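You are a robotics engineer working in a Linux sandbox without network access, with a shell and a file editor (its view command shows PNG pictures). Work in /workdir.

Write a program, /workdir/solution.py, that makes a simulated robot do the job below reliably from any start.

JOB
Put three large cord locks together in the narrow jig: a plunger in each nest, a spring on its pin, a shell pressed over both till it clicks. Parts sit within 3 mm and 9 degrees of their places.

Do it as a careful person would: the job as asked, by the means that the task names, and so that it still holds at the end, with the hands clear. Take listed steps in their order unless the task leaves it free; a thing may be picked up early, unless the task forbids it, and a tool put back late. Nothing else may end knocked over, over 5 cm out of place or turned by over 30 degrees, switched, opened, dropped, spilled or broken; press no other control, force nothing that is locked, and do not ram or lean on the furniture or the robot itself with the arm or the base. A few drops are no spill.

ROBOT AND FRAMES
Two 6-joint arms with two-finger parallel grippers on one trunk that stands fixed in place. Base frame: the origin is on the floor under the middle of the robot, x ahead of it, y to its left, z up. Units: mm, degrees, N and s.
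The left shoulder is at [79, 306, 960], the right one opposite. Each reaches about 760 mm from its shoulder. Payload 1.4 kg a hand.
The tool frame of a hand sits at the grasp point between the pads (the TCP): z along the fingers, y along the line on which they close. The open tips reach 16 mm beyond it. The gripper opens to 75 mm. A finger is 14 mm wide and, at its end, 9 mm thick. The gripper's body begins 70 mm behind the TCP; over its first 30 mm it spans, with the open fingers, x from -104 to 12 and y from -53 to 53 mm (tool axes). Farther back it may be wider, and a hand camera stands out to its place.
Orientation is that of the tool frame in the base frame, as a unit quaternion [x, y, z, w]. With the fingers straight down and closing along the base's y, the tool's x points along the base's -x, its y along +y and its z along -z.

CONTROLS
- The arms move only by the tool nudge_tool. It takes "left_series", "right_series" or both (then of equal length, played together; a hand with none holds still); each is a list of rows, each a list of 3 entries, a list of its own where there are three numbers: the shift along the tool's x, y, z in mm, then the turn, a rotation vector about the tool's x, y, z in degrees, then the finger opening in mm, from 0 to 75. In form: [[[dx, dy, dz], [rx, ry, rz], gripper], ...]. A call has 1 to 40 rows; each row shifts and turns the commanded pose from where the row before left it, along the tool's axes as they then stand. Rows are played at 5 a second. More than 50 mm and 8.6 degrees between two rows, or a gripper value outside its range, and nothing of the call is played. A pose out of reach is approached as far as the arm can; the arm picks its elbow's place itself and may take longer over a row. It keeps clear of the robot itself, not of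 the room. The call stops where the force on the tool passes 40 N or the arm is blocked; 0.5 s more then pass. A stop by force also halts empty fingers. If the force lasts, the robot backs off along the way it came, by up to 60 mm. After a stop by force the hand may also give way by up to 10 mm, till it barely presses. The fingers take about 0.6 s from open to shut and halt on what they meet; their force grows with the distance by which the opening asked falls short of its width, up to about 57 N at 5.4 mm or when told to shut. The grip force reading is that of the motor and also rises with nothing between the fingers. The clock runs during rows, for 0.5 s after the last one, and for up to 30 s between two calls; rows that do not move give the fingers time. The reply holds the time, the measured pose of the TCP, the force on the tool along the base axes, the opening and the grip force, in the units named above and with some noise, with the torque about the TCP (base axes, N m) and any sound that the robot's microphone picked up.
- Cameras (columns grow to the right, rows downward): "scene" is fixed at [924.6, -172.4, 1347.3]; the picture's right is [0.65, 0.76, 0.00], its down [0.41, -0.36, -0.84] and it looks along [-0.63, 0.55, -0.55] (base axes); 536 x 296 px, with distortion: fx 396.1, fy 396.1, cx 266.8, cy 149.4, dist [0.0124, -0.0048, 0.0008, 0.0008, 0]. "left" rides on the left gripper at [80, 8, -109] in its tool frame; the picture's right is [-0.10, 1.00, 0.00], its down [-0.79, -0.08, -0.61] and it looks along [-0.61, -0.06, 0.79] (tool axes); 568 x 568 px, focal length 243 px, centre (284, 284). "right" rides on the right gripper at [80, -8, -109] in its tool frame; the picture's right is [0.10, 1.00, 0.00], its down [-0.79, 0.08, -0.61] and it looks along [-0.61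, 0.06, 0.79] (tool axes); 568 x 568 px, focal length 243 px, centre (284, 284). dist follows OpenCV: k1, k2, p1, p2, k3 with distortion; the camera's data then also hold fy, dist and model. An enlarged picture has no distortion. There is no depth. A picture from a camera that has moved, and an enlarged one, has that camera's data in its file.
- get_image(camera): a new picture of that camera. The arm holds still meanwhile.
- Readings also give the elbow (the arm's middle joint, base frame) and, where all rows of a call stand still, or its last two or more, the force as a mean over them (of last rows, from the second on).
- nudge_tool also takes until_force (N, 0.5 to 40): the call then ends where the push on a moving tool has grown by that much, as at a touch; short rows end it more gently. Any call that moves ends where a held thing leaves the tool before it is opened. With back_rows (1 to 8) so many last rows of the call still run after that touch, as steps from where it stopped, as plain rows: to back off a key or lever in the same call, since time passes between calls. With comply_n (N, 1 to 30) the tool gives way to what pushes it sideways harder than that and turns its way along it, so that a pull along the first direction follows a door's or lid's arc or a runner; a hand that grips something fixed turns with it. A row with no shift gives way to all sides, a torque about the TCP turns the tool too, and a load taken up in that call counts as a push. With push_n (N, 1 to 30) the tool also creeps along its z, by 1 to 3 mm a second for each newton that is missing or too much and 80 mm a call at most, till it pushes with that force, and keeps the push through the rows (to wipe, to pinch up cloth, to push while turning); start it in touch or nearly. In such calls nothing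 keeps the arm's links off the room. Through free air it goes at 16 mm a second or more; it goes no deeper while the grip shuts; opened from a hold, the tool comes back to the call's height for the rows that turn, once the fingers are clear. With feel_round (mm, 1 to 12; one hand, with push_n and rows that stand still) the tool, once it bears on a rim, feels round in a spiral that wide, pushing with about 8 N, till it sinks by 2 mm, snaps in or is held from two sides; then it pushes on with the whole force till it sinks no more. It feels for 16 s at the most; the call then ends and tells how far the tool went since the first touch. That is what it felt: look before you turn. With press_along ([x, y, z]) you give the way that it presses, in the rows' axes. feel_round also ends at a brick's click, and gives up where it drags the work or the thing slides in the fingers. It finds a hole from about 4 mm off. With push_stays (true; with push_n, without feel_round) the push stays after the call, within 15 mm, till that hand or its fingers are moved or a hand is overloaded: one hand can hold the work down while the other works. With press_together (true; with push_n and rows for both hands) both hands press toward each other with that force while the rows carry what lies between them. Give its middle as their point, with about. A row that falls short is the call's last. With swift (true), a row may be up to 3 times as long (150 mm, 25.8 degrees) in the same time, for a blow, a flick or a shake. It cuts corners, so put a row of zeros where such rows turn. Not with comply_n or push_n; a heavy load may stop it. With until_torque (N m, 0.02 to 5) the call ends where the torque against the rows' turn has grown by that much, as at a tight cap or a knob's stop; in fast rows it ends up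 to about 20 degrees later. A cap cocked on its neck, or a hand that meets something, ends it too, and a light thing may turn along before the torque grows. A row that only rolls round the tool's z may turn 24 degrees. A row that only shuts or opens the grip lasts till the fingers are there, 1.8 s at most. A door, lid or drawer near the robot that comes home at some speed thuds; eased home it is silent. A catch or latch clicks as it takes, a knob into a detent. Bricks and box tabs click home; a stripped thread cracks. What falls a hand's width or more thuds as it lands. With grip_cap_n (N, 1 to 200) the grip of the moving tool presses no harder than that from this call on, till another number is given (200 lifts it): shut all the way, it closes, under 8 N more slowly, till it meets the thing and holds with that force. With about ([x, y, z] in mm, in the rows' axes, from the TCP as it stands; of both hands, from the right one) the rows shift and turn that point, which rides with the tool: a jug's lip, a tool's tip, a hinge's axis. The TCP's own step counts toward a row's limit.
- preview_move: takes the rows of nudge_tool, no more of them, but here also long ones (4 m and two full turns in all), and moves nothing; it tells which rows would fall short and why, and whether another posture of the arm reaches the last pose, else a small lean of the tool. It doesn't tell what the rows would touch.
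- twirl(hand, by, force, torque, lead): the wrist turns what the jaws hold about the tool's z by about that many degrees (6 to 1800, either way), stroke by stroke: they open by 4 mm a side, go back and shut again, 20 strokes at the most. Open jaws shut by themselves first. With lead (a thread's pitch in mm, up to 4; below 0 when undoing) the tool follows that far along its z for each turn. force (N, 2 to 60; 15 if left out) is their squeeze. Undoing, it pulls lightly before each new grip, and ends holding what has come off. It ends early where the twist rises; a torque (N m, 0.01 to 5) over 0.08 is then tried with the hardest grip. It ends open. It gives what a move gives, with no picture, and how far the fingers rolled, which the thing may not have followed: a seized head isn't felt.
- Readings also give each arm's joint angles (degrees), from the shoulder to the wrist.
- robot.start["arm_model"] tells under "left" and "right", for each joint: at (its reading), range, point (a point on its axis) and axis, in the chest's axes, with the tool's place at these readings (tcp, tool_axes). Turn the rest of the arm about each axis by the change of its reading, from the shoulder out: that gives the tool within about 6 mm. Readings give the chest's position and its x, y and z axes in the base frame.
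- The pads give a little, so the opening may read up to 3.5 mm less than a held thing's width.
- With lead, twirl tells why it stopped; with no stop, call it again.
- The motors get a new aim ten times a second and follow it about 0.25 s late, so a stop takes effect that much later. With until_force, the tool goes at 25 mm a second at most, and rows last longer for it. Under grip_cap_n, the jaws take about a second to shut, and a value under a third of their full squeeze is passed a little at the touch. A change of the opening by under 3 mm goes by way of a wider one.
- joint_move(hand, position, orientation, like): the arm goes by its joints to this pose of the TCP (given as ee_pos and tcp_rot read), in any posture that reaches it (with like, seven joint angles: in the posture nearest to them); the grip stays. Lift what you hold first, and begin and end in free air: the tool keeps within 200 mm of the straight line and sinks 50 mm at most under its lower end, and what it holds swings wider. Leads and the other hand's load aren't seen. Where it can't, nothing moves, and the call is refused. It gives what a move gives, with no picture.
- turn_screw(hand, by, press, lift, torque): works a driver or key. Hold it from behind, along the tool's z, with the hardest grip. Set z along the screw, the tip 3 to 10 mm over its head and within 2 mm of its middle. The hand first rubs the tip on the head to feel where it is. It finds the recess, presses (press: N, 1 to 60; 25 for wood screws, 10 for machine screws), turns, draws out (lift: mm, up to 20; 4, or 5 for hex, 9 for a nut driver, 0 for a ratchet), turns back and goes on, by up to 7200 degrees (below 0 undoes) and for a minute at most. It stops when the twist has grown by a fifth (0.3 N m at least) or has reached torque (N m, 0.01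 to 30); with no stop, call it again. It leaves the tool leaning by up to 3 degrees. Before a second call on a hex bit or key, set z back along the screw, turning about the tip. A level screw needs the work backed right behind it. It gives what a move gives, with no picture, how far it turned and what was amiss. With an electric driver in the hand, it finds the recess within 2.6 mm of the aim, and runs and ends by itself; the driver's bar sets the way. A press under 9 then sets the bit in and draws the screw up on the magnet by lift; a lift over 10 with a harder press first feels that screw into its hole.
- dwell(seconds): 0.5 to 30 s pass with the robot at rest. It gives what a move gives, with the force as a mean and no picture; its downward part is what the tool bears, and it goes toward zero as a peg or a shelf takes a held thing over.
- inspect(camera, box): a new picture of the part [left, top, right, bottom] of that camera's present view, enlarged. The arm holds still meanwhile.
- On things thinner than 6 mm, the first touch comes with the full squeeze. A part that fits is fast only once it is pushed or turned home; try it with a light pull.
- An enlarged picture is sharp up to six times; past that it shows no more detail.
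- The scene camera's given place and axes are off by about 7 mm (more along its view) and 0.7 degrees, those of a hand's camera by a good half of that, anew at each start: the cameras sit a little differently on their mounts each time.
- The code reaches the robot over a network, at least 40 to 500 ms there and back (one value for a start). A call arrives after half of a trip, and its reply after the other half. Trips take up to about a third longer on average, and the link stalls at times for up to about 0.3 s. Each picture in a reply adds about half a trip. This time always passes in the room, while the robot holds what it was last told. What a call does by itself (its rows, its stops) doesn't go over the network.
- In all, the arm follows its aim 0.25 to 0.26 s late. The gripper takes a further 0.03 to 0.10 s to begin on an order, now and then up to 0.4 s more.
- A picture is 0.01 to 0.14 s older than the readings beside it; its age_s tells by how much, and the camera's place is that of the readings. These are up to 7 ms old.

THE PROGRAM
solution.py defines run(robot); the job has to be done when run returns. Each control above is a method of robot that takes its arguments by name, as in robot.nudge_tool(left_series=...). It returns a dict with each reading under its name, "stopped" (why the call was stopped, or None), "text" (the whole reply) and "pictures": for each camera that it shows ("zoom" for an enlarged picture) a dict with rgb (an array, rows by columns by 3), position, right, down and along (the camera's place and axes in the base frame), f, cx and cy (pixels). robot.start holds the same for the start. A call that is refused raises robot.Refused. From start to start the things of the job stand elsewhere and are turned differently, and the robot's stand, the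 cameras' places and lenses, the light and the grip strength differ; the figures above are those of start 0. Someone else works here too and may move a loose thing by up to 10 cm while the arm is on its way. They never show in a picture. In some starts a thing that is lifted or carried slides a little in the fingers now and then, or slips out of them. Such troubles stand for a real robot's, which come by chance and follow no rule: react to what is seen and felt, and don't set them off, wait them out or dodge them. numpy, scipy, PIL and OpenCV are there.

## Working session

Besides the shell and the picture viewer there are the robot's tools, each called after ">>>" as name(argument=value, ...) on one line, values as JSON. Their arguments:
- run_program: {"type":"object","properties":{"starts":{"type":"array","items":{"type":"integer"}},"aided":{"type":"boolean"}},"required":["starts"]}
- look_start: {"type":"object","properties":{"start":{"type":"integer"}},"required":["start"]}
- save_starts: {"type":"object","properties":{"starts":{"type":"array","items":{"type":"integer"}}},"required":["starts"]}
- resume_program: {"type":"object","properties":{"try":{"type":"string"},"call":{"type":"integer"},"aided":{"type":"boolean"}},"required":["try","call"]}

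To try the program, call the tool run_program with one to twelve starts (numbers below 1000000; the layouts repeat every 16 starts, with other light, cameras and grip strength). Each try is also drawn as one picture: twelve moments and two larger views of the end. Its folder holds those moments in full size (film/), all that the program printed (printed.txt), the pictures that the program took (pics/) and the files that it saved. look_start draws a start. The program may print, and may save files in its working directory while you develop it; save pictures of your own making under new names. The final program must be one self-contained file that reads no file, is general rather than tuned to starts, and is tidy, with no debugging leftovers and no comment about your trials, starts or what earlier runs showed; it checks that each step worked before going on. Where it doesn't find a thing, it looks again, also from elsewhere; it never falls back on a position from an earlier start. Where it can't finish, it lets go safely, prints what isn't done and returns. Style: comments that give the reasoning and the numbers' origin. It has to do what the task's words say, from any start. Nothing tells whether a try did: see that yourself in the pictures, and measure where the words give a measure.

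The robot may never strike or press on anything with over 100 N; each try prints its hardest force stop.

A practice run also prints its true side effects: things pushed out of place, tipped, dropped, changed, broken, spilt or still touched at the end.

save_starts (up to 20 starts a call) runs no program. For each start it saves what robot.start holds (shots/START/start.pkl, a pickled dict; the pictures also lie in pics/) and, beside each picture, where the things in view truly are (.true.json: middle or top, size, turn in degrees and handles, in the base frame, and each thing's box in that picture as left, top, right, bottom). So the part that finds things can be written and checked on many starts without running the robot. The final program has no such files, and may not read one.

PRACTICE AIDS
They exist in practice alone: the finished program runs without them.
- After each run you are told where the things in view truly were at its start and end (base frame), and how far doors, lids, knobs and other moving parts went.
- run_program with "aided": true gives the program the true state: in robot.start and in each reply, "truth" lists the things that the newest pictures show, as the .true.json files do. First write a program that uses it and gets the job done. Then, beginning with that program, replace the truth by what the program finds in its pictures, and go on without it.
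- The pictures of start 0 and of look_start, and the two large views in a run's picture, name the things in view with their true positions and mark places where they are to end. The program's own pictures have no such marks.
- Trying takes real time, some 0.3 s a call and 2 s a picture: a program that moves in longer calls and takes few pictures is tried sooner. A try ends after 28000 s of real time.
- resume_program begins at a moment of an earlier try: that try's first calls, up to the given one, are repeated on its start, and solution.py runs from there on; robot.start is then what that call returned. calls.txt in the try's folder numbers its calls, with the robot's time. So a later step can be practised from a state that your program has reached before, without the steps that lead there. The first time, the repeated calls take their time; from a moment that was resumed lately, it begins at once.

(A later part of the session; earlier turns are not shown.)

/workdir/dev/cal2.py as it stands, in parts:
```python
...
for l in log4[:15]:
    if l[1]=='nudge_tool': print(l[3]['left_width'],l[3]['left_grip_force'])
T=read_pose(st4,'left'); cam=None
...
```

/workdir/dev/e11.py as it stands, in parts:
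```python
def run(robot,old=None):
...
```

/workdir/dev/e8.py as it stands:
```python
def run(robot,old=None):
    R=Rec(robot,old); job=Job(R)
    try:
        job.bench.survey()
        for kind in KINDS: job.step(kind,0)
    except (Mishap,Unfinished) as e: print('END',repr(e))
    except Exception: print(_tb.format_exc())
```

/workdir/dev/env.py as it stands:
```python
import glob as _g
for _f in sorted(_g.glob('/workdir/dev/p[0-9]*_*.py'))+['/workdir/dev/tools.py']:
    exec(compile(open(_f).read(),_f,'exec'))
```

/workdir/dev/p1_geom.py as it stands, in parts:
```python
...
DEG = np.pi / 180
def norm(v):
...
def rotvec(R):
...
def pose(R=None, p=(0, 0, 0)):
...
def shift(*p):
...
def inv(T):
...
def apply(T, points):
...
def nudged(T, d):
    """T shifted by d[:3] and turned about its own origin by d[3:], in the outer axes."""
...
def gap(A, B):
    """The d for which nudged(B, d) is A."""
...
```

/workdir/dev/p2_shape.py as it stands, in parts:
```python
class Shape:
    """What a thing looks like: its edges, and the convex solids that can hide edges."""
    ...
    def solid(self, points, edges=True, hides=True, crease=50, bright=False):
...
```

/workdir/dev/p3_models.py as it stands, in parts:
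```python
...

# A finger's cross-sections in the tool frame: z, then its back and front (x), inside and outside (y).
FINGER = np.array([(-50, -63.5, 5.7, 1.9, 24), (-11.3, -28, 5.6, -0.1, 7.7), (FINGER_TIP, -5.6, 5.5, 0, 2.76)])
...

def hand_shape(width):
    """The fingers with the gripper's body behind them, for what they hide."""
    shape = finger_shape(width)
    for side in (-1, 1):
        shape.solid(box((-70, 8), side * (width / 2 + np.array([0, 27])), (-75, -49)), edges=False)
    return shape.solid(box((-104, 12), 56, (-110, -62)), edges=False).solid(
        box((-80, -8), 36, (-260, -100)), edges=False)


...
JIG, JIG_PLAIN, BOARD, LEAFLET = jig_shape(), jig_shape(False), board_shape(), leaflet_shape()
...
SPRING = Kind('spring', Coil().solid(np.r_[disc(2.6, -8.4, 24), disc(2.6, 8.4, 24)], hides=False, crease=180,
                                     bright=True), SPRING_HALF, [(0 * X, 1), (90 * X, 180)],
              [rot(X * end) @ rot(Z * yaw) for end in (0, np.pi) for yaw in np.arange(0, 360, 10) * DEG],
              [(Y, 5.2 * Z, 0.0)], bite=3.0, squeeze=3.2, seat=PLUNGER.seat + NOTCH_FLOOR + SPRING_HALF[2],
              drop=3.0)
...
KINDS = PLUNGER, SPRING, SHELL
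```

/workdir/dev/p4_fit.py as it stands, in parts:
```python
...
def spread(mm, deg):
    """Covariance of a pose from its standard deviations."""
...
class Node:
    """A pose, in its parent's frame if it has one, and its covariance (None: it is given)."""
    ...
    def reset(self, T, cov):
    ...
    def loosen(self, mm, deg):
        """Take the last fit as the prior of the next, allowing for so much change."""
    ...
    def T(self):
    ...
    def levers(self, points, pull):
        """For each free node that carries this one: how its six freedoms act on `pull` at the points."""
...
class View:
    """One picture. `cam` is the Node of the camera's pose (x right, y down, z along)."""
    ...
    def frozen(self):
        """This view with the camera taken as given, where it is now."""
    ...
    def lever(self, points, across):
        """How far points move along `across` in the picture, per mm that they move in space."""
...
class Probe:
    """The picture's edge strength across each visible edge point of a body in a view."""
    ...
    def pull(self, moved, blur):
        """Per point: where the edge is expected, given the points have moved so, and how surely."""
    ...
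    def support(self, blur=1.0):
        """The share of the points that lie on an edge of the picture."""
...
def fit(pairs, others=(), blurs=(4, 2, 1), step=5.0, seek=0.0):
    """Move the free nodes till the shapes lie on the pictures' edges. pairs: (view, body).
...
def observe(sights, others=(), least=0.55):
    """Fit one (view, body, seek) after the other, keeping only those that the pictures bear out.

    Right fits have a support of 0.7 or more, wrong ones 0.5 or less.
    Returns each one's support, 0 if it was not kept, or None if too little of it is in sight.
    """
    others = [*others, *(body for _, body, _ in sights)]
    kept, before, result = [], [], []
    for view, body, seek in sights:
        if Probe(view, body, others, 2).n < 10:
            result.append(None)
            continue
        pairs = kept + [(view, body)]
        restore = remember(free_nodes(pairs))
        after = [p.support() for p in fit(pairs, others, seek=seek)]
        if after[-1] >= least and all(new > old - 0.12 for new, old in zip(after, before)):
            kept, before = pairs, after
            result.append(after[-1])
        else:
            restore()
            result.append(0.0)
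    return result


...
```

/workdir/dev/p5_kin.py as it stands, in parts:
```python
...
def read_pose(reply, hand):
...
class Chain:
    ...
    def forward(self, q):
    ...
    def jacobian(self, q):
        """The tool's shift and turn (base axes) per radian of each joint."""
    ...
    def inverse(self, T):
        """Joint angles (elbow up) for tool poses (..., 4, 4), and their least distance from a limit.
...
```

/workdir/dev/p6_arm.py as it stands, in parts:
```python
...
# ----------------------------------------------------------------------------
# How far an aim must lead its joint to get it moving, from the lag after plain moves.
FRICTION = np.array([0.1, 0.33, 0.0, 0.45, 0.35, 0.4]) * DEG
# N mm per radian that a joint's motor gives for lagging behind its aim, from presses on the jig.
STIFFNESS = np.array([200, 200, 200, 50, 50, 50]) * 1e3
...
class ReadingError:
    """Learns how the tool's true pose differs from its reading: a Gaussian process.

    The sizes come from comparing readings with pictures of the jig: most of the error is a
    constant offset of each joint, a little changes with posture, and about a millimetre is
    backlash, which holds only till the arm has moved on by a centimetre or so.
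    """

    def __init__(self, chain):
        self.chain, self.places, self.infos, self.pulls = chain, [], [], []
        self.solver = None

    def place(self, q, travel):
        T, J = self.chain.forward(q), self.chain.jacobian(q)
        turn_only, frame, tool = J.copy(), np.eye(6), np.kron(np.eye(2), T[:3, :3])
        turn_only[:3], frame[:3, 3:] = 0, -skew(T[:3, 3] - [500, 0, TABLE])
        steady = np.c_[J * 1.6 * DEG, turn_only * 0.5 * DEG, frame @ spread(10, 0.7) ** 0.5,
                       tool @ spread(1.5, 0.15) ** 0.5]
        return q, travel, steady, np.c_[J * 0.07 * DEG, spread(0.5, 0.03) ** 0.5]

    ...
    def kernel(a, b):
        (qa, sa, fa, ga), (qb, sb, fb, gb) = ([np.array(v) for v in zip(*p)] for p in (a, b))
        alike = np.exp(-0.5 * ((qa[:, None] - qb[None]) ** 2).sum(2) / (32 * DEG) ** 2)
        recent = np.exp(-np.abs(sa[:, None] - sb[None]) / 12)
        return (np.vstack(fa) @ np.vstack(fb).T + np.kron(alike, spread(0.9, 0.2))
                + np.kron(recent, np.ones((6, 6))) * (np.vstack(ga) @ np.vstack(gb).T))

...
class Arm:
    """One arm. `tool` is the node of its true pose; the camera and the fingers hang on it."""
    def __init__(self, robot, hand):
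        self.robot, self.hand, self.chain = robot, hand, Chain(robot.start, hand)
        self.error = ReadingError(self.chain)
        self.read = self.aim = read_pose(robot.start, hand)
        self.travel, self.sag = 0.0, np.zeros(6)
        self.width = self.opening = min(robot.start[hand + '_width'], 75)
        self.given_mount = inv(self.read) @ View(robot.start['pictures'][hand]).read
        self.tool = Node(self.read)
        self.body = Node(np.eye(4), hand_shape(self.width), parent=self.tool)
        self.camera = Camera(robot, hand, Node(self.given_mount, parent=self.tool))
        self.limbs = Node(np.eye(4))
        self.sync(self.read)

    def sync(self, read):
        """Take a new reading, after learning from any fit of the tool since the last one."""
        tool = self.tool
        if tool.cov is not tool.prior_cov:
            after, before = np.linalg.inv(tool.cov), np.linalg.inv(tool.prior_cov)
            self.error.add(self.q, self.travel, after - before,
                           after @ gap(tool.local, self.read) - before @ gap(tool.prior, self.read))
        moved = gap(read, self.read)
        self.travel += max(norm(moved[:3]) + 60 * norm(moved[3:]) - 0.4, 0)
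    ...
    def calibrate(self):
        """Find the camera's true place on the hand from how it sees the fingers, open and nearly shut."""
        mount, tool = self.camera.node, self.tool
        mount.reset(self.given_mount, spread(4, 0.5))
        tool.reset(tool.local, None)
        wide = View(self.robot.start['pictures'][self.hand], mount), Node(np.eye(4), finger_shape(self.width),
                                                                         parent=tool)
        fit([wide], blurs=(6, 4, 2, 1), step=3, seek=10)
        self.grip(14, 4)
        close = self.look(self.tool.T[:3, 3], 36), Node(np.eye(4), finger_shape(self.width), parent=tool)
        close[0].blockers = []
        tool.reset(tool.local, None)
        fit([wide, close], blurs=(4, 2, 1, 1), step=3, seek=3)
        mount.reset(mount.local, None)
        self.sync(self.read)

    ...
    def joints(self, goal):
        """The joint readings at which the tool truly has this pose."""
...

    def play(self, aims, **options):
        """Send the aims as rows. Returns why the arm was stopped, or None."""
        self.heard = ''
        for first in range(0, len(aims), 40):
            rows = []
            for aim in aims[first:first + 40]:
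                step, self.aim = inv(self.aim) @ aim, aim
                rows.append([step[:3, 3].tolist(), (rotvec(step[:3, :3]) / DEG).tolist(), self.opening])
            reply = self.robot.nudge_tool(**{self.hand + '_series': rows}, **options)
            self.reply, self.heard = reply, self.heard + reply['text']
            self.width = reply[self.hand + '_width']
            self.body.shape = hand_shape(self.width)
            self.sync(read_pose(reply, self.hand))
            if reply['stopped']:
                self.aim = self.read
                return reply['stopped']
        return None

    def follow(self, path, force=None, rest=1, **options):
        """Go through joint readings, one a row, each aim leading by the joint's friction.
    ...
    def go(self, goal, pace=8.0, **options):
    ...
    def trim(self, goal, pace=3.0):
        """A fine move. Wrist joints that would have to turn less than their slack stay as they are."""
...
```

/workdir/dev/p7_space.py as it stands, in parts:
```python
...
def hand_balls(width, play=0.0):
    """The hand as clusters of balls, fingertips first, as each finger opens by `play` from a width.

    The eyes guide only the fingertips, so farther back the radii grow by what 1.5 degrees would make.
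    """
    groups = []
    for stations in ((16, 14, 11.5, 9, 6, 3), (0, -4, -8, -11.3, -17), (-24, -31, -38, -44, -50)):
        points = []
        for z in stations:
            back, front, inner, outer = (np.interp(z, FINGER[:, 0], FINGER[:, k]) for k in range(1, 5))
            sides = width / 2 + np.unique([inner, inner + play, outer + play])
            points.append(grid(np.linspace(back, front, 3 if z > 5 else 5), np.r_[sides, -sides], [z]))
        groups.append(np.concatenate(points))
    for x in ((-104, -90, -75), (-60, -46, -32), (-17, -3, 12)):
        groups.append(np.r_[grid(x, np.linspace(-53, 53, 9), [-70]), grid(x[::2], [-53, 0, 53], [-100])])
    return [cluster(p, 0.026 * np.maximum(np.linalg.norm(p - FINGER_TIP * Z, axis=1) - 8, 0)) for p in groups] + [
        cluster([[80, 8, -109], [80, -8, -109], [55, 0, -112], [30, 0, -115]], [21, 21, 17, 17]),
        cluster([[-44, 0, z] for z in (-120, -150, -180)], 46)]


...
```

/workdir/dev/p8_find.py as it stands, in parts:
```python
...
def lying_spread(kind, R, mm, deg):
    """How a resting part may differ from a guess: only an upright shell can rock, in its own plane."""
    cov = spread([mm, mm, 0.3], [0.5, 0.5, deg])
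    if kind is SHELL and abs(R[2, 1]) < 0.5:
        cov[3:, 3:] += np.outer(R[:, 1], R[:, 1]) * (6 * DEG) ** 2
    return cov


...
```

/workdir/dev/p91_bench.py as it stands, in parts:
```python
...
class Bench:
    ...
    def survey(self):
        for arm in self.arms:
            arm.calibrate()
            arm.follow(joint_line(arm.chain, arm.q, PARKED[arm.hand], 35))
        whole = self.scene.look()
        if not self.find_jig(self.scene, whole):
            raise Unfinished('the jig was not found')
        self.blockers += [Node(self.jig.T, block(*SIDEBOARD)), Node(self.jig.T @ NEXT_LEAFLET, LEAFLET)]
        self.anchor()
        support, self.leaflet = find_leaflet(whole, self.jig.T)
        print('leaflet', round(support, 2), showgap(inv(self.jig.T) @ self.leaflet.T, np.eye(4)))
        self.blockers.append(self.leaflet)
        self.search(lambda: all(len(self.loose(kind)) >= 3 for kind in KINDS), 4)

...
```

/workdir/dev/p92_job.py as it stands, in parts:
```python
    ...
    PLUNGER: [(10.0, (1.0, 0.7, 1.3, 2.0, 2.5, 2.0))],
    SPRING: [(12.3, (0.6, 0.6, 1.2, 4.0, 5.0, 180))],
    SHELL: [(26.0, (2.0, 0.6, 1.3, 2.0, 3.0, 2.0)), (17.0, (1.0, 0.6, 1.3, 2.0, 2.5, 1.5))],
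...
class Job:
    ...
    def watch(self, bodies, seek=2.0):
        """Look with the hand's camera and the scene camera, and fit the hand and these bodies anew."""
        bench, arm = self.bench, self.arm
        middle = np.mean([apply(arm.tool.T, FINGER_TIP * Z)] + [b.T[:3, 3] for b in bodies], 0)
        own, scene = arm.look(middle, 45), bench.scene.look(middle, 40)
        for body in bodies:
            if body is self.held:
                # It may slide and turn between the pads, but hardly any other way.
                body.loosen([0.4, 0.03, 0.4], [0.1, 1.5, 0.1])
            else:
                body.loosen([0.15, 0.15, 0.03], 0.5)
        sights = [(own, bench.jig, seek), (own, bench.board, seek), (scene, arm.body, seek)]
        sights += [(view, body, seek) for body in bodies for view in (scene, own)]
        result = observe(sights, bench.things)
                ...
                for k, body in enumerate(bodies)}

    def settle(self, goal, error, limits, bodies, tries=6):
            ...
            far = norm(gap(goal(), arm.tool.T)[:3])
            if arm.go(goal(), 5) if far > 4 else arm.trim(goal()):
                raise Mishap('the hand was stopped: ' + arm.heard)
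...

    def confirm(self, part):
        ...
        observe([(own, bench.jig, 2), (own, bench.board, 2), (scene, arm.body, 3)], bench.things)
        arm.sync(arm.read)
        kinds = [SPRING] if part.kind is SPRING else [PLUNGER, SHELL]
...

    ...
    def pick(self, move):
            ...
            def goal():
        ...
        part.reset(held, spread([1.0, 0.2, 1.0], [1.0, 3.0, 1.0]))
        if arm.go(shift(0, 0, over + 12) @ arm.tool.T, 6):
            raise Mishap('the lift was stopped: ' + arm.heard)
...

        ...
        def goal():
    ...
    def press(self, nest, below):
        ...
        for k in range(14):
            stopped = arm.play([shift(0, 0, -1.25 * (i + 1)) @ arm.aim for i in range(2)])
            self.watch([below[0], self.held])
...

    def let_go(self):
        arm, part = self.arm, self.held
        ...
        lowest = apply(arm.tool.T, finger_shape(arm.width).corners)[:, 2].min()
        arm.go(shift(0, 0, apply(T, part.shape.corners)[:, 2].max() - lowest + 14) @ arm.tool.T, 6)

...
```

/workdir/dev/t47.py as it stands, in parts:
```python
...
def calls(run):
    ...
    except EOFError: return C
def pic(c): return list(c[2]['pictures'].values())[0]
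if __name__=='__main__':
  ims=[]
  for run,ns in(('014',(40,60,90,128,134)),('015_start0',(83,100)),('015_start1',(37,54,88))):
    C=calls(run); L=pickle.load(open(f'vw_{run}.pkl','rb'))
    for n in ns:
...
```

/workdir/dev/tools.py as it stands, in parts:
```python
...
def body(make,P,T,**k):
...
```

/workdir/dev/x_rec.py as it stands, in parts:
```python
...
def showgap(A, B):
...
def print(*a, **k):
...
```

View /workdir/pics/m.png

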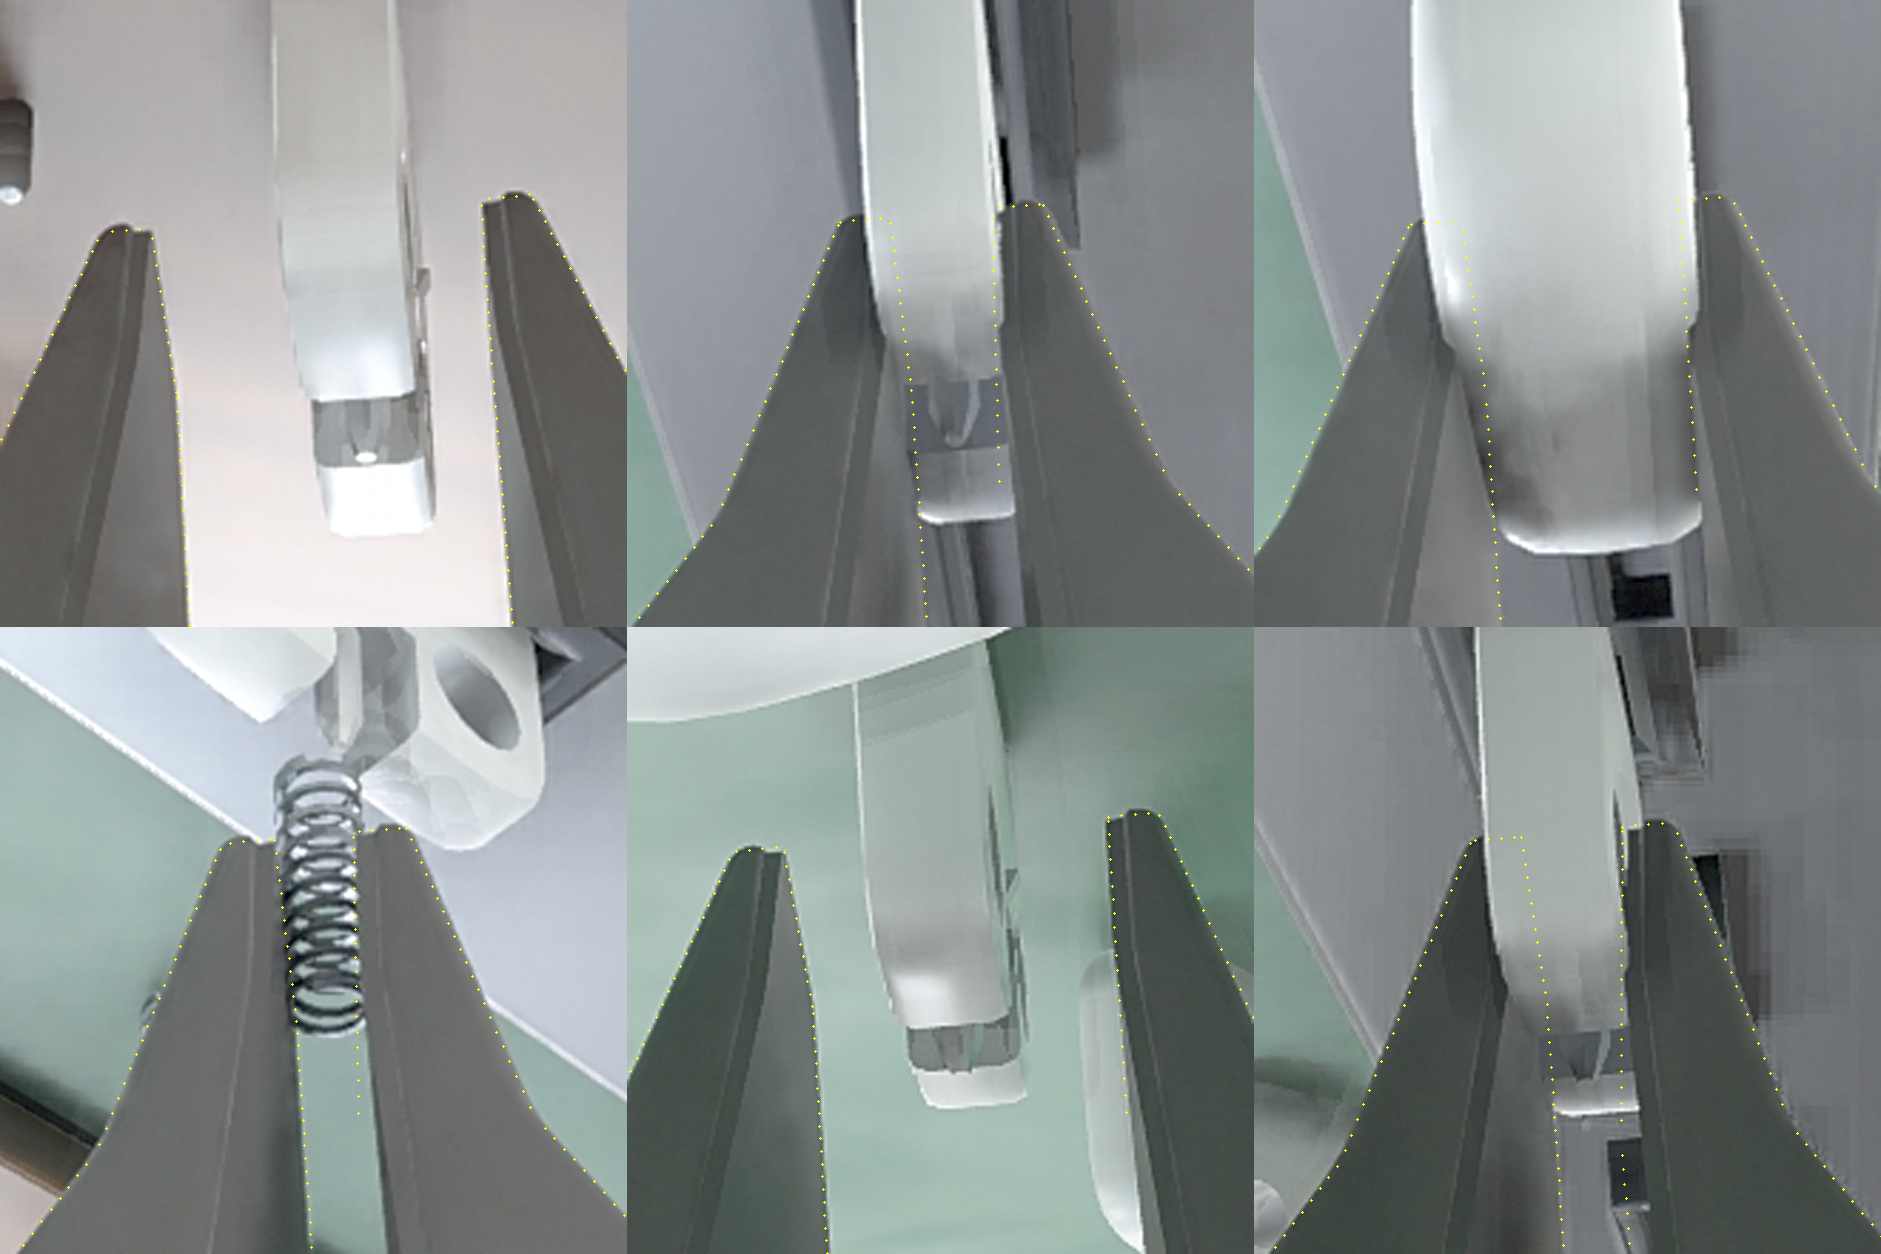

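```bash
cd /workdir/dev; cat > t49.py <<'E'
exec(open('t47.py').read().split("if __name__")[0])
KIND={k.name:k for k in KINDS}
# corners of one finger: station x (front-inner, front-outer, back-outer, back-inner) x (x,y,z)
V=np.array([[[f,i,z],[f,o,z],[b,o,z],[b,i,z]] for z,b,f,i,o in FINGER],float); V[2,2:,0]-=1.5; V[1,2:,0]-=1
def make(V,width):
    s=Shape()
    for side in(-1,1):
        P=(V+[0,width/2,0])*[1,side,1]; s.solid(np.r_[P[0],P[1]],crease=180).solid(np.r_[P[1],P[2]],crease=180)
    s.cuts=[([-200,-200,-200],[200,200,-25]),([-200,-200,V[1,0,2]-.4],[200,200,V[1,0,2]+.4])]; return s
data=[]; mounts={}
for run in('014','015_start0','015_start1'):
    C=calls(run); L=pickle.load(open(f'vw_{run}.pkl','rb')); key=run[-1]=='1'
    given=inv(read_pose(C[0][2],'left'))@View(C[0][2]['pictures']['left']).read
    if key not in mounts:
        mounts[key]=Node(inv(L[0]['mount']),None,spread(4,.5)); mounts[key].prior=inv(given); mounts[key].given=given
        for rep in range(3): data.append((key,View(C[0][2]['pictures']['left'],Node(np.eye(4))),np.eye(4),C[0][2]['left_width'],[]))
        data.append((key,View(pic(C[2]),Node(np.eye(4))),np.eye(4),C[1][2]['left_width'],[]))
    for l in L:
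        cam=Node(l['tool']@l['mount'],None,spread(1,.3)); own=View(pic(C[l['n']-1]),cam,[Node(l['tool'],hand_shape(l['width']))]); jig=Node(l['jig'],JIG)
        parts=[Node(T,KIND[k].shape) for k,T in l['parts']]
        if Probe(own,jig,parts,2).n<200: continue
        fit([(own,jig)],parts,(2,1)); own.blockers=[]; own=own.frozen()
        data+=[(key,own,cam.T,l['width'],parts),(key,View(pic(C[l['n']]),Node(l['scene'])),cam.T,l['width'],parts)]
print(len(data))
E_=[(s*4+c,s*4+4+c) for s in(0,1) for c in range(4)]+[(8+c,8+(c+1)%4) for c in range(4)]; E_=np.array(E_)
B=[]  # basis of the shape changes
for s in range(3):
    for c in range(4):
        for a in(0,1): b=np.zeros_like(V); b[s,c,a]=1; B.append(b)
b=np.zeros_like(V); b[1,:,2]=1; B.append(b); B=np.array(B).reshape(len(B),12,3); V0=V.copy(); P=np.zeros(len(B))
for blur in(4,3,2,1.5,1,1):
    size=12+len(B); H0=np.zeros((size,size)); g0=np.zeros(size); rows=[]; sup=[]
    for k,m in enumerate(mounts.values()): H0[6*k:6*k+6,6*k:6*k+6]=np.linalg.inv(m.prior_cov); g0[6*k:6*k+6]=np.linalg.inv(m.prior_cov)@gap(m.prior,m.local)
    H0[12:,12:]=np.eye(len(B))/1.5**2; g0[12:]=-P/1.5**2
    gauge=np.r_[np.zeros(12),B[:,8,0]+B[:,11,0]]; H0+=np.outer(gauge,gauge)*1e4; g0-=gauge*1e4*(V[2,0,0]+V[2,3,0])
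    for key,view,cam,width,parts in data:
        m=mounts[key]; m.parent=Node(cam); body=Node(np.eye(4),make(V,width),parent=m)
        p=Probe(view,body,parts,2.5*blur+2,5); sup.append(p.support())
        if not p.n: continue
        J=np.zeros((p.n,size)); k=list(mounts).index(key); J[:,6*k:6*k+6]=next(body.levers(p.points,p.lever))[1]
        loc=apply(inv(body.T),p.points); side=np.sign(loc[:,1]); loc[:,1]=abs(loc[:,1])-width/2; pl=p.lever@body.T[:3,:3]; pl[:,1]*=side
        a=V.reshape(12,3)[E_[:,0]]; d=V.reshape(12,3)[E_[:,1]]-a; t=np.clip(((loc[:,None]-a)*d).sum(2)/(d*d).sum(1),0,1)
        dist=np.linalg.norm(a+t[...,None]*d-loc[:,None],axis=2); j=dist.argmin(1); t=t[np.arange(p.n),j]
        J[:,12:]=((B[:,E_[j,0]]*(1-t)[:,None]+B[:,E_[j,1]]*t[:,None])*pl).sum(2).T; J[dist.min(1)>.5]=0
        rows.append((p,J*1,0.3 if view.size[1]>400 and norm(cam[:3,3])>0 else 1))
    d=np.zeros(size)
    for _ in range(8):
        H,g=H0.copy(),g0.copy()
        for p,J,w in rows:
            t,s=p.pull(J@d,blur); JW=J.T*(w*s/max(2.,blur)**2); H+=JW@J; g+=JW@t
        d=np.linalg.solve(H,g)
    for k,m in enumerate(mounts.values()): m.local=nudged(m.local,d[6*k:6*k+6])
    P+=d[12:]; V=V0+np.tensordot(P,B,1).reshape(V.shape)
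    own=[s for s,x in zip(sup,data) if x[1].size[1]>400]; sc=[s for s,x in zip(sup,data) if x[1].size[1]<400]; print(blur,np.mean(own).round(2),np.mean(sc).round(2))
print(V); print(np.sqrt(np.diag(np.linalg.inv(H)))[12:]); [print(showgap(inv(m.local),m.given)) for m in mounts.values()]; print(np.round(sc,2))
E
OMP_NUM_THREADS=1 timeout 550 python t49.py
```

```text
104
4 0.81 0.55
3 0.9 0.87
2 0.91 0.9
1.5 0.92 0.91
1 0.91 0.91
1 0.91 0.91
[[[  5.36   3.7  -50.  ]
  [  7.19  22.88 -50.  ]
  [-63.12  23.25 -50.  ]
  [-63.8    4.72 -50.  ]]

 [[  3.99   0.5  -12.83]
  [  6.8    7.65 -12.83]
  [-30.14   7.82 -12.83]
  [-29.82   0.67 -12.83]]

 [[  5.17  -0.02  16.  ]
  [  5.95   2.76  16.  ]
  [ -4.97   2.31  16.  ]
  [ -5.17  -0.13  16.  ]]]
[1.48 1.06 0.65 0.45 0.96 0.88 0.88 0.46 0.71 0.05 0.21 0.05 0.38 0.19 0.35 0.03 0.12 0.04 0.14 0.04 0.25 0.19 0.12 0.03 0.25]
[-3.  -1.6 -2. ] [-0.02 -0.44 -0.46]
[2.8 2.8 0.3] [-0.31 -0.43  0.62]
[0.98 0.98 0.93 0.93 0.93 0.92 0.93 0.96 0.96 0.96 0.95 0.92 0.91 0.93 0.95 0.94 0.97 0.96 0.99 0.98 0.95 0.99 0.97 0.86 0.96 0.96 0.93 0.97 0.96 0.89 0.88 0.94 0.93
 0.92 0.94 0.9  0.93 0.95 0.94 0.92 0.8  0.58 0.63 0.62 0.76 0.88 0.8  0.76]
```

```bash
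cd /workdir/dev; mkdir -p old4; cp p*_*.py old4/; python - <<'E'
import re
def sub(f,a,b,n=1):
    s=open(f).read(); assert a in s,(f,a); open(f,'w').write(s.replace(a,b))
def between(f,a,b,new):
    s=open(f).read(); i=s.index(a); j=s.index(b,i) if b else len(s); open(f,'w').write(s[:i]+new+s[j:])
between('p3_models.py',"# A finger's cross-sections","def hand_shape",'''# A finger's cross-sections in the tool frame, y counted from the pad's face.
FINGER = np.array([[(5.4, 3.7, -50), (7.2, 22.9, -50), (-63.1, 23.2, -50), (-63.8, 4.7, -50)],
                   [(4.0, 0.5, -12.8), (6.8, 7.65, -12.8), (-30.1, 7.8, -12.8), (-29.8, 0.67, -12.8)],
                   [(5.2, 0, 16), (5.95, 2.76, 16), (-5.0, 2.3, 16), (-5.2, -0.13, 16)]])


def finger_shape(width):
    shape = Shape()
    for side in (-1, 1):
        root, knee, tip = (FINGER + Y * width / 2) * [1, side, 1]
        shape.solid(np.r_[root, knee], crease=180).solid(np.r_[knee, tip], crease=180)
    shape.cuts = [([-200, -200, -200], [200, 200, -25]), ([-200, -200, -13.2], [200, 200, -12.4])]
    return shape


''')
sub('p7_space.py',"""            back, front, inner, outer = (np.interp(z, FINGER[:, 0], FINGER[:, k]) for k in range(1, 5))
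""","""            back, inner, front, outer = (np.interp(z, FINGER[:, 0, 2], ends[:, k])
                                         for ends in (FINGER.min(1), FINGER.max(1)) for k in (0, 1))
""")
sub('p7_space.py',"-8, -11.3, -17","-8, -12.8, -18")
between('p6_arm.py',"# How far an aim must lead","# N mm per",'''# Half of each joint's backlash, which the readings do not show, and how far its motor lags behind
# its aim through friction. Both are from small moves to and fro in front of the jig.
BACKLASH = np.array([0.145, 0.07, 0.01, 0.02, 0.065, 0.04]) * DEG
FRICTION = np.array([0.05, 0.3, 0.05, 0.55, 0.45, 0.5]) * DEG
''')
sub('p6_arm.py',"""constant offset of each joint, a little changes with posture, and about a millimetre is
    backlash, which holds only till the arm has moved on by a centimetre or so.""","""constant offset of each joint, a little changes with posture, and half a millimetre
    holds only till the arm has moved on by a few centimetres.""")
sub('p6_arm.py',"np.c_[J * 0.07 * DEG, spread(0.5, 0.03) ** 0.5]","np.c_[J * 0.04 * DEG, spread(0.3, 0.02) ** 0.5]")
sub('p6_arm.py',"sb[None]) / 12)","sb[None]) / 30)")
sub('p6_arm.py',"""        self.read = self.aim = read_pose(robot.start, hand)
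        self.travel, self.sag = 0.0, np.zeros(6)
""","""        self.read = read_pose(robot.start, hand)
        self.travel, self.way = 0.0, np.ones(6)          # each joint's last sense of turning
""")
sub('p6_arm.py',"""        self.limbs = Node(np.eye(4))
        self.sync(self.read)

    def sync(self, read):
        \"\"\"Take a new reading, after learning from any fit of the tool since the last one.\"\"\"
        tool = self.tool
""","""        self.limbs = Node(np.eye(4))
        self.sync(self.read)
        # The joint angles round which the present command holds the arm, and their variance (mm2).
        self.rest, self.doubt = self.q, 9.0

    def sync(self, reading=None):
        \"\"\"Learn from any fit of the tool since the last reading, and take a new one.\"\"\"
        tool, read = self.tool, self.read
        if reading is not None:
            read = self.chain.forward(self.chain.inverse(reading)[0] - self.way * BACKLASH)
""")
sub('p6_arm.py',"""        mount.reset(mount.local, None)
        self.sync(self.read)""","""        mount.reset(mount.local, None)
        self.sync()""")
between('p6_arm.py',"    def play(self",None,'''    def follow(self, path, forces=None, **options):
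        """Go through joint angles, one a row. Returns why the arm was stopped, or None.

        A joint that turns back has its friction and backlash taken up at once, so that all start together.
        With `forces`, one a row, the aims lead further by what makes the tool push with that force.
        """
        def aim():
            return self.chain.forward(self.rest + self.way * (FRICTION + BACKLASH) + self.lead)

        last, rows, first, farthest, way = aim(), [], self.rest, self.rest, self.way
        for k, q in enumerate(path):
            self.way = np.where((farthest - q) * self.way > 0.03 * DEG, -self.way, self.way)
            farthest = np.where((q - farthest) * self.way > 0, q, farthest)
            self.rest = q
            self.lead = 0 if forces is None else self.chain.jacobian(q)[:3].T @ forces[k] / STIFFNESS
            step = gap(aim(), last)
            pieces = int(max(norm(step[:3]) / 48, norm(step[3:]) / (8.4 * DEG))) + 1
            for _ in range(pieces):
                new = nudged(last, step / pieces)
                row, last = inv(last) @ new, new
                rows.append([row[:3, 3].tolist(), (rotvec(row[:3, :3]) / DEG).tolist(), self.opening])
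        rows.append([[0, 0, 0], [0, 0, 0], self.opening])
        self.heard = ''
        for k in range(0, len(rows), 40):
            self.reply = self.robot.nudge_tool(**{self.hand + '_series': rows[k:k + 40]}, **options)
            self.heard += self.reply['text']
            self.width = self.reply[self.hand + '_width']
            self.body.shape = hand_shape(self.width)
            self.sync(read_pose(self.reply, self.hand))
            if self.reply['stopped']:
                # After a stop the command is the reading.
                self.rest, self.lead, self.doubt = self.q - self.way * FRICTION, 0, 9.0
                return self.reply['stopped']
        if forces is None:
            # The arm sticks at random within 0.5 mm of where the command holds it: average that out.
            far = norm(self.chain.jacobian(self.q)[:3] @ (self.rest - first))
            self.doubt += 0.15 ** 2 + (0.03 * far) ** 2 + 0.5 ** 2 * (self.way != way)[:4].any()
            gain = self.doubt / (self.doubt + 0.5 ** 2)
            self.rest = self.rest + (self.q - self.rest) * [gain, gain, gain, gain, 1, 1]
            self.doubt *= 1 - gain
        return None

    def line(self, start, end, pace):
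        """Joint angles that take the tool straight from one set to another, `pace` mm a row."""
        a, b = self.chain.forward(start), self.chain.forward(end)
        step = gap(b, a)
        count = int(max(norm(step[:3]) / pace, norm(step[3:]) / (6 * DEG))) + 1
        return list(self.chain.inverse(np.array([nudged(a, step * (k + 1) / count) for k in range(count)]))[0])

    def gentle(self, goal):
        """Joint angles for a pose. The last two joints are sticky: the others make up for small turns of them."""
        q = self.joints(goal)
        J, spared = self.chain.jacobian(q)[:3], (q - self.rest) * (np.arange(6) > 3)
        spared[np.abs(spared) > 0.5 * DEG] = 0
        return q - spared + np.r_[np.linalg.solve(J[:, :3], J @ spared), 0, 0, 0]

    def descend(self, goal, pace=3.5):
        """Come straight down on a pose, from 6 mm at least: that is how the arm lands most exactly."""
        height = max(self.tool.T[2, 3] - goal[2, 3] - 2, 6)
        top = self.gentle(shift(0, 0, height) @ goal)
        return self.follow([*self.line(self.rest, top, 8), *self.line(top, self.gentle(goal), pace)])

    def rise(self, height, pace=4.0):
        return self.follow(self.line(self.rest, self.gentle(shift(0, 0, height) @ self.tool.T), pace))

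    def grip(self, opening, rows=2):
        self.opening = float(opening)
        return self.follow([self.rest] * rows, np.zeros((rows, 3)))
''')
sub('p6_arm.py',"self.rest, self.doubt = self.q, 9.0\n","self.rest, self.doubt, self.lead = self.q, 9.0, 0\n")
sub('p6_arm.py',"self.grip(14, 4)","self.grip(14, 3)")
for f in('p91_bench.py','p92_job.py'): sub(f,"arm.sync(arm.read)","arm.sync()")
sub('p92_job.py',"if arm.go(goal(), 5) if far > 4 else arm.trim(goal()):","if arm.descend(goal()):")
sub('p92_job.py',"arm.go(shift(0, 0, over + 12) @ arm.tool.T, 6)","arm.rise(over + 12)")
sub('p92_job.py',"arm.go(shift(0, 0, apply(T, part.shape.corners)[:, 2].max() - lowest + 14) @ arm.tool.T, 6)","arm.rise(apply(T, part.shape.corners)[:, 2].max() - lowest + 14)")
sub('p92_job.py',"stopped = arm.play([shift(0, 0, -1.25 * (i + 1)) @ arm.aim for i in range(2)])","""q = arm.chain.inverse(shift(0, 0, -2.5) @ arm.chain.forward(arm.rest))[0]
            stopped = arm.follow(arm.line(arm.rest, q, 1.3), np.zeros((9, 3)))""")
sub('p92_job.py',"""    def let_go(self):""","""        arm.follow(arm.line(arm.rest, arm.q, 2.5), np.zeros((90, 3)))

    def let_go(self):""")
sub('p92_job.py',"                break\n\n        arm.follow","                break\n        arm.follow")
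sub('p92_job.py',"SPRING: [(12.3, (0.6, 0.6, 1.2, 4.0, 5.0, 180))]","SPRING: [(12.3, (0.7, 0.7, 1.5, 4.0, 5.0, 180))]")
sub('p92_job.py',"body.loosen([0.15, 0.15, 0.03], 0.5)","body.loosen([0.15, 0.15, 0.03], [0.3, 0.3, 0.01 if body.kind is SPRING else 0.5])")
sub('p8_find.py',"    cov = spread([mm, mm, 0.3], [0.5, 0.5, deg])","    cov = spread([mm, mm, 0.3], [0.5, 0.5, 0.01 if kind is SPRING and abs(R[2, 2]) > 0.5 else deg])")
sub('p4_fit.py',"if Probe(view, body, others, 2).n < 10:","if Probe(view, body, others, 2, 3.0).n < 10:")
sub('p4_fit.py',"after = [p.support() for p in fit(pairs, others, seek=seek)]","after = [p.support() for p in fit(pairs, others, step=4.0, seek=seek)]")
E
grep -n "\.go(\|\.trim(\|\.aim\|\.play(" p*_*.py; ./mk.sh e8.py
```

```text
(no output)
```

>>> run_program(starts=[0,1])

```text
start 0: the program ran to its end; ended at 262 s after 176 calls; force stops 0; side effects: none; picture: runs/019_start0/film.png
truly, at the start (base frame, mm): large lock plunger middle [222.0, 362.0, 752.0], turned -124.0 degrees; large lock plunger middle [480.0, 336.0, 761.0], turned -63.0 degrees; large lock plunger middle [681.0, 369.0, 752.0], turned 119.0 degrees; large lock shell middle [612.0, 408.0, 754.0], turned -77.0 degrees; large lock shell middle [380.0, 417.0, 754.0], turned 70.0 degrees; large lock shell middle [412.0, 207.0, 754.0], turned 105.0 degrees; lock parts board middle [462.0, 328.0, 756.0], turned 0.0 degrees; leaflet middle [455.0, 608.0, 873.0], turned -2.0 degrees; buckle socket half middle [113.0, 328.0, 746.0], turned 2.0 degrees; buckle prong half middle [115.0, 234.0, 746.0], turned -8.0 degrees
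truly, at the end (base frame, mm): large lock plunger middle [222.0, 362.0, 752.0], turned -124.0 degrees; large lock spring middle [513.0, 182.0, 748.0], turned -180.0 degrees; large lock plunger middle [394.0, 465.0, 770.0], turned 0.0 degrees; large lock spring middle [453.0, 229.0, 748.0], turned 167.0 degrees; large lock plunger middle [681.0, 369.0, 752.0], turned 119.0 degrees; large lock spring middle [394.0, 465.0, 781.0], turned 159.0 degrees; large lock shell middle [612.0, 408.0, 754.0], turned -77.0 degrees; large lock shell middle [380.0, 417.0, 754.0], turned 70.0 degrees; large lock shell middle [394.0, 465.0, 779.0], turned -180.0 degrees; leaflet middle [455.0, 608.0, 873.0], turned -2.0 degrees; lock parts board middle [462.0, 328.0, 756.0], turned 0.0 degrees; buckle socket half middle [113.0, 328.0, 746.0], turned 2.0 degrees; buckle prong half middle [115.0, 234.0, 746.0], turned -8.0 degrees

start 1: the program ran to its end; ended at 96 s after 60 calls; force stops 0; side effects: big plunger1 is still touched; picture: runs/019_start1/film.png
truly, at the start (base frame, mm): large lock plunger middle [492.0, -93.0, 752.0], turned -177.0 degrees; large lock plunger middle [439.0, -82.0, 752.0], turned -28.0 degrees; large lock plunger middle [609.0, 57.0, 752.0], turned 172.0 degrees; large lock spring middle [418.0, 117.0, 757.0], turned 120.0 degrees; large lock shell middle [391.0, -56.0, 754.0], turned 95.0 degrees; large lock shell middle [516.0, 138.0, 754.0], turned 145.0 degrees; large lock shell middle [489.0, 38.0, 763.0], turned 27.0 degrees; buckle prong half middle [176.0, 226.0, 746.0], turned -53.0 degrees; buckle socket half middle [241.0, 294.0, 746.0], turned -43.0 degrees; lock parts board middle [488.0, 47.0, 756.0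], turned -45.0 degrees; buckle socket half middle [176.0, 359.0, 746.0], turned -37.0 degrees
truly, at the end (base frame, mm): large lock plunger middle [492.0, -93.0, 752.0], turned -177.0 degrees; large lock spring middle [465.0, 88.0, 757.0], turned -67.0 degrees; large lock plunger middle [537.0, 191.0, 773.0], turned -45.0 degrees; large lock spring middle [681.0, 99.0, 748.0], turned -80.0 degrees; large lock plunger middle [609.0, 57.0, 752.0], turned 172.0 degrees; large lock spring middle [418.0, 117.0, 757.0], turned 120.0 degrees; large lock shell middle [391.0, -56.0, 754.0], turned 95.0 degrees; large lock shell middle [516.0, 138.0, 754.0], turned 145.0 degrees; large lock shell middle [489.0, 38.0, 763.0], turned 27.0 degrees; lock parts board middle [488.0, 47.0, 756.0], turned -45.0 degrees; leaflet middle [743.0, 285.0, 873.0], turned -60.0 degrees; buckle socket half middle [241.0, 294.0, 746.0], turned -43.0 degrees; buckle prong half middle [176.0, 226.0, 746.0], turned -53.0 degrees; buckle socket half middle [176.0, 359.0, 746.0], turned -37.0 degrees
```

```bash
cd /workdir; cat > dev/lg.sh <<'E'
#!/bin/bash
# usage: lg.sh 019_start0  -> compact log
grep -v "^  found\|^leaflet" /workdir/runs/$1*/log.txt | sed 's/np.float64//g; s/\[ /[/g; s/  */ /g; s/-0\. /0 /g; s/-0\.\]/0]/g; s/0\. /0 /g; s/0\.\]/0]/g' | cut -c1-${2:-170}
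E
chmod +x dev/lg.sh; dev/lg.sh 019_start0 | grep -v "^ watch"; echo =====; dev/lg.sh 019_start1 | grep -v "^ watch"
```

```text
plunger 0: t=10 call 24 left cost 0.1 final True from [472. 335. 760] axis [0 1. 0] along [0.36 0 -0.93] cpu 0.4
 fix left 0.95 [-9.9 -1.3 3.7] [0.7 -1. 0.8]
 fix left 0.95 [-0.2 1.2 -1.3] [0.6 0.1 0 ]
 confirm 30 plunger (0.9433689343529944, 0.9409886048356303) [0.6 -0.5 0.5] [-0.2 0.3 -0.2]
 miss [-0.6 2.3 0.1 -0.3 -0.1 -0.3] was 17.9 F [-0.5, -0.2, 3.0]
 miss [-0.1 0.4 0.3 -0.7 -0.2 -0.3] was 16.6 F [-0.2, -0.2, 2.5]
 grip 5.4 25.0
 fix left 0.92 [-1.1 0.7 -1.5] [-0.3 0.1 0.3]
 miss [1.6 1.6 1.3 -0.1 0.1 -0.1] was 10.2 F [0.2, 0.2, 2.0]
 miss [-0.1 0.3 0.8 0 0 -0.1] was 2.6 F [-0.3, 0.8, 2.3]
 miss [-0.3 0.2 0.5 0.1 0.1 -0.3] was 11.3 F [-0.9, -1.7, 5.4]
 seated [0.1 0.3 -0.1 0.1 -0.4 0 ]
spring 0: t=98 call 57 left cost 0.0 final True from [423. 407. 748.] axis [0 1. 0] along [0.31 0 -0.95] cpu 0.6
 fix left 0.93 [-0.2 1.6 0.2] [-0.2 -0.1 0 ]
 confirm 61 spring ((0.9572900426754887), (0.9821013607160995)) [-0.4 0.3 -0.1] [0.1 0 0 ]
 miss [-1.5 0.9 1.4 -0.2 0.4 -0.4] was 19.1 F [-0.2, 0.2, 2.7]
 miss [-1.2 -1.6 -0.6 -0.3 0.3 -0.1] was 10.3 F [0.3, 0.6, 4.8]
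 miss [-0.6 0.9 0 -0.7 0.2 -0.4] was 2.2 F [-0.5, -0.4, 3.2]
 grip 4.2 19.6
 fix left 0.92 [0.3 1.6 -0.3] [0.1 0 0.2]
 miss [-0.8 -0.7 -0.1 0.1 -1.7 0.1] was 12.5 F [0.6, -0.5, 2.1]
 miss [-0.3 0 -0.1 -0.7 -0.5 -0.1] was 1.7 F [-3.0, -3.7, 1.5]
 miss [0.1 -0.1 0.1 0.2 0.1 0.4] was 9.8 F [0.1, -1.0, 2.3]
 seated [-0.2 0 0.4 0.3 0.4 0.2]
shell 0: t=148 call 91 left cost 1.4 final True from [404. 205. 754.] axis [0 1. 0] along [0.41 0 -0.91] cpu 0.2
 fix left 0.91 [-0.9 1. 2. ] [-0.1 -0.3 -0.2]
 confirm 95 shell (1.0, 0.9746620213913835) [0.5 -0.3 0.5] [3.1 1. -1. ]
shell 0: t=154 call 95 left cost 1.5 final True from [404. 205. 755.] axis [0 1. 0] along [0.5 0 -0.87] cpu 0.1
 fix left 0.92 [-0.2 1.1 -0.4] [0 0 0.1]
 confirm 99 shell (0.9992443059411995, 0.9703119787798706) [0 -0.1 0.1] [0.1 -0.1 0 ]
 miss [0.4 -1.2 0.4 0.5 -0.3 0 ] was 15.9 F [-0.6, 0.7, 3.2]
 miss [1.9 -1.6 -0.8 0.2 0.1 0.4] was 21.9 F [0.0, 0.5, 2.4]
 miss [0.5 -1.3 0 0.3 0 -0.4] was 2.6 F [-2.8, 0.7, 3.3]
 grip 11.5 45.6
 fix left 0.91 [1. 0.1 -1.1] [0.2 0 0.1]
 miss [-2.1 1.3 1.1 0.6 0.4 -0.3] was 9.1 F [-0.4, -0.4, 3.0]
 miss [-0.3 0.6 0.7 0.4 0.5 -0.1] was 2.4 F [-0.7, 0.7, 3.2]
 miss [0.5 0.6 0.7 0.1 0.1 0 ] was 9.7 F [-0.8, -1.1, 3.0]
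 miss [0.4 0.6 0.3 0.2 0.1 0 ] was 1.1 F [-2.3, -1.0, 2.6]
 press 0 [0 0.4 25.4 0.2 0.2 0 ] [1.7, 0.5, 2.4] time: 205.9 []
 press 1 [0.2 0.5 23.6 0.1 0.3 0.1] [-0.6, 0.5, 2.5] time: 209.5 []
 press 2 [-0.1 0.3 21.1 0.1 0.4 -0.1] [-0.8, -0.3, 2.7] time: 213.5 []
 press 3 [-0.6 0.1 18.6 0.1 0.2 -0.1] [0.0, 0.7, 3.0] time: 217.4 []
 press 4 [0.2 0.4 16.3 0.2 0.3 -0.5] [0.2, -1.1, 1.7] time: 221.4 []
 press 5 [-0.2 0.2 13.8 0.2 0.3 -0.6] [0.2, 0.5, 3.5] time: 225.5 []
 press 6 [0.4 0.4 11.1 0.3 0.3 -0.8] [-0.3, -0.2, 3.4] time: 229.6 []
 press 7 [-0.9 0.1 10.4 0.3 0.7 -0.6] [-1.8, -0.9, 6.5] time: 232.8 []
 press 8 [-0.6 0 9.4 0.6 0.8 -0.4] [-6.4, -3.8, 12.7] time: 236.2 []
 press 9 [-0.6 -0.2 9.2 0.6 0.7 0 ] [-4.0, -1.1, 17.1] time: 239.5 []
 press 10 [-0.8 -0.4 9.1 1. 0.7 0.1] [-9.3, -3.3, 27.2] time: 243.0 []
 press 11 [-0.7 -0.4 9.1 1.1 0.6 0.2] [-7.9, -2.7, 29.7] time: 246.0 []
 press 12 [-0.9 -0.5 9.1 1.3 0.3 0.3] [-12.4, -3.5, 32.5] time: 249.4 []
 press 13 [-0.9 -0.6 9. 1.4 0.3 0.4] [-11.8, -3.9, 38.0] time: 252.9 []
 seated [0.1 -0.1 -1.3 0.4 0.7 0.1]
=====
plunger 0: t=11 call 25 left cost 0.3 final True from [439. -79. 751.] axis [0 1. 0] along [0.54 0 -0.84] cpu 0.4
 fix left 0.96 [-1.6 6.5 -0.8] [0.7 1.6 1.2]
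 fix left 0.96 [-2.6 1.3 -1.4] [0.1 0 -0.1]
 confirm 31 plunger (0.9572806217351182, 0.9848710376778876) [0 0.1 0.8] [0.2 -0.1 -0.8]
 miss [-2.5 3.1 2.1 -0.3 -0.2 -0.2] was 16.6 F [-0.5, -0.7, 2.7]
 miss [-1.7 1.7 1.5 -0.3 -0.1 -0.1] was 17.2 F [-0.5, -0.1, 2.7]
 miss [-1.3 0.5 1.6 0 -0.3 0.2] was 2.8 F [-2.0, 2.6, 1.5]
 grip 5.9 24.5
 fix left 0.93 [1.8 3.1 -1.1] [-0.1 0.4 0.2]
 miss [1.3 -0.9 -1.8 -0.5 -0.3 -0.1] was 13.1 F [-2.5, 0.5, 2.5]
 miss [-0.6 -0.3 -0.5 -0.1 0 0.1] was 2.2 F [-3.9, 1.1, 2.4]
 miss [1.2 0 3.7 0 -0.2 0.1] was 10.0 F [-0.9, 1.1, 10.0]
 miss [0.8 0.2 3. 0 0.1 0.1] was 3.8 F [-11.0, 3.6, 12.2]
END Mishap('the hand did not settle')
```

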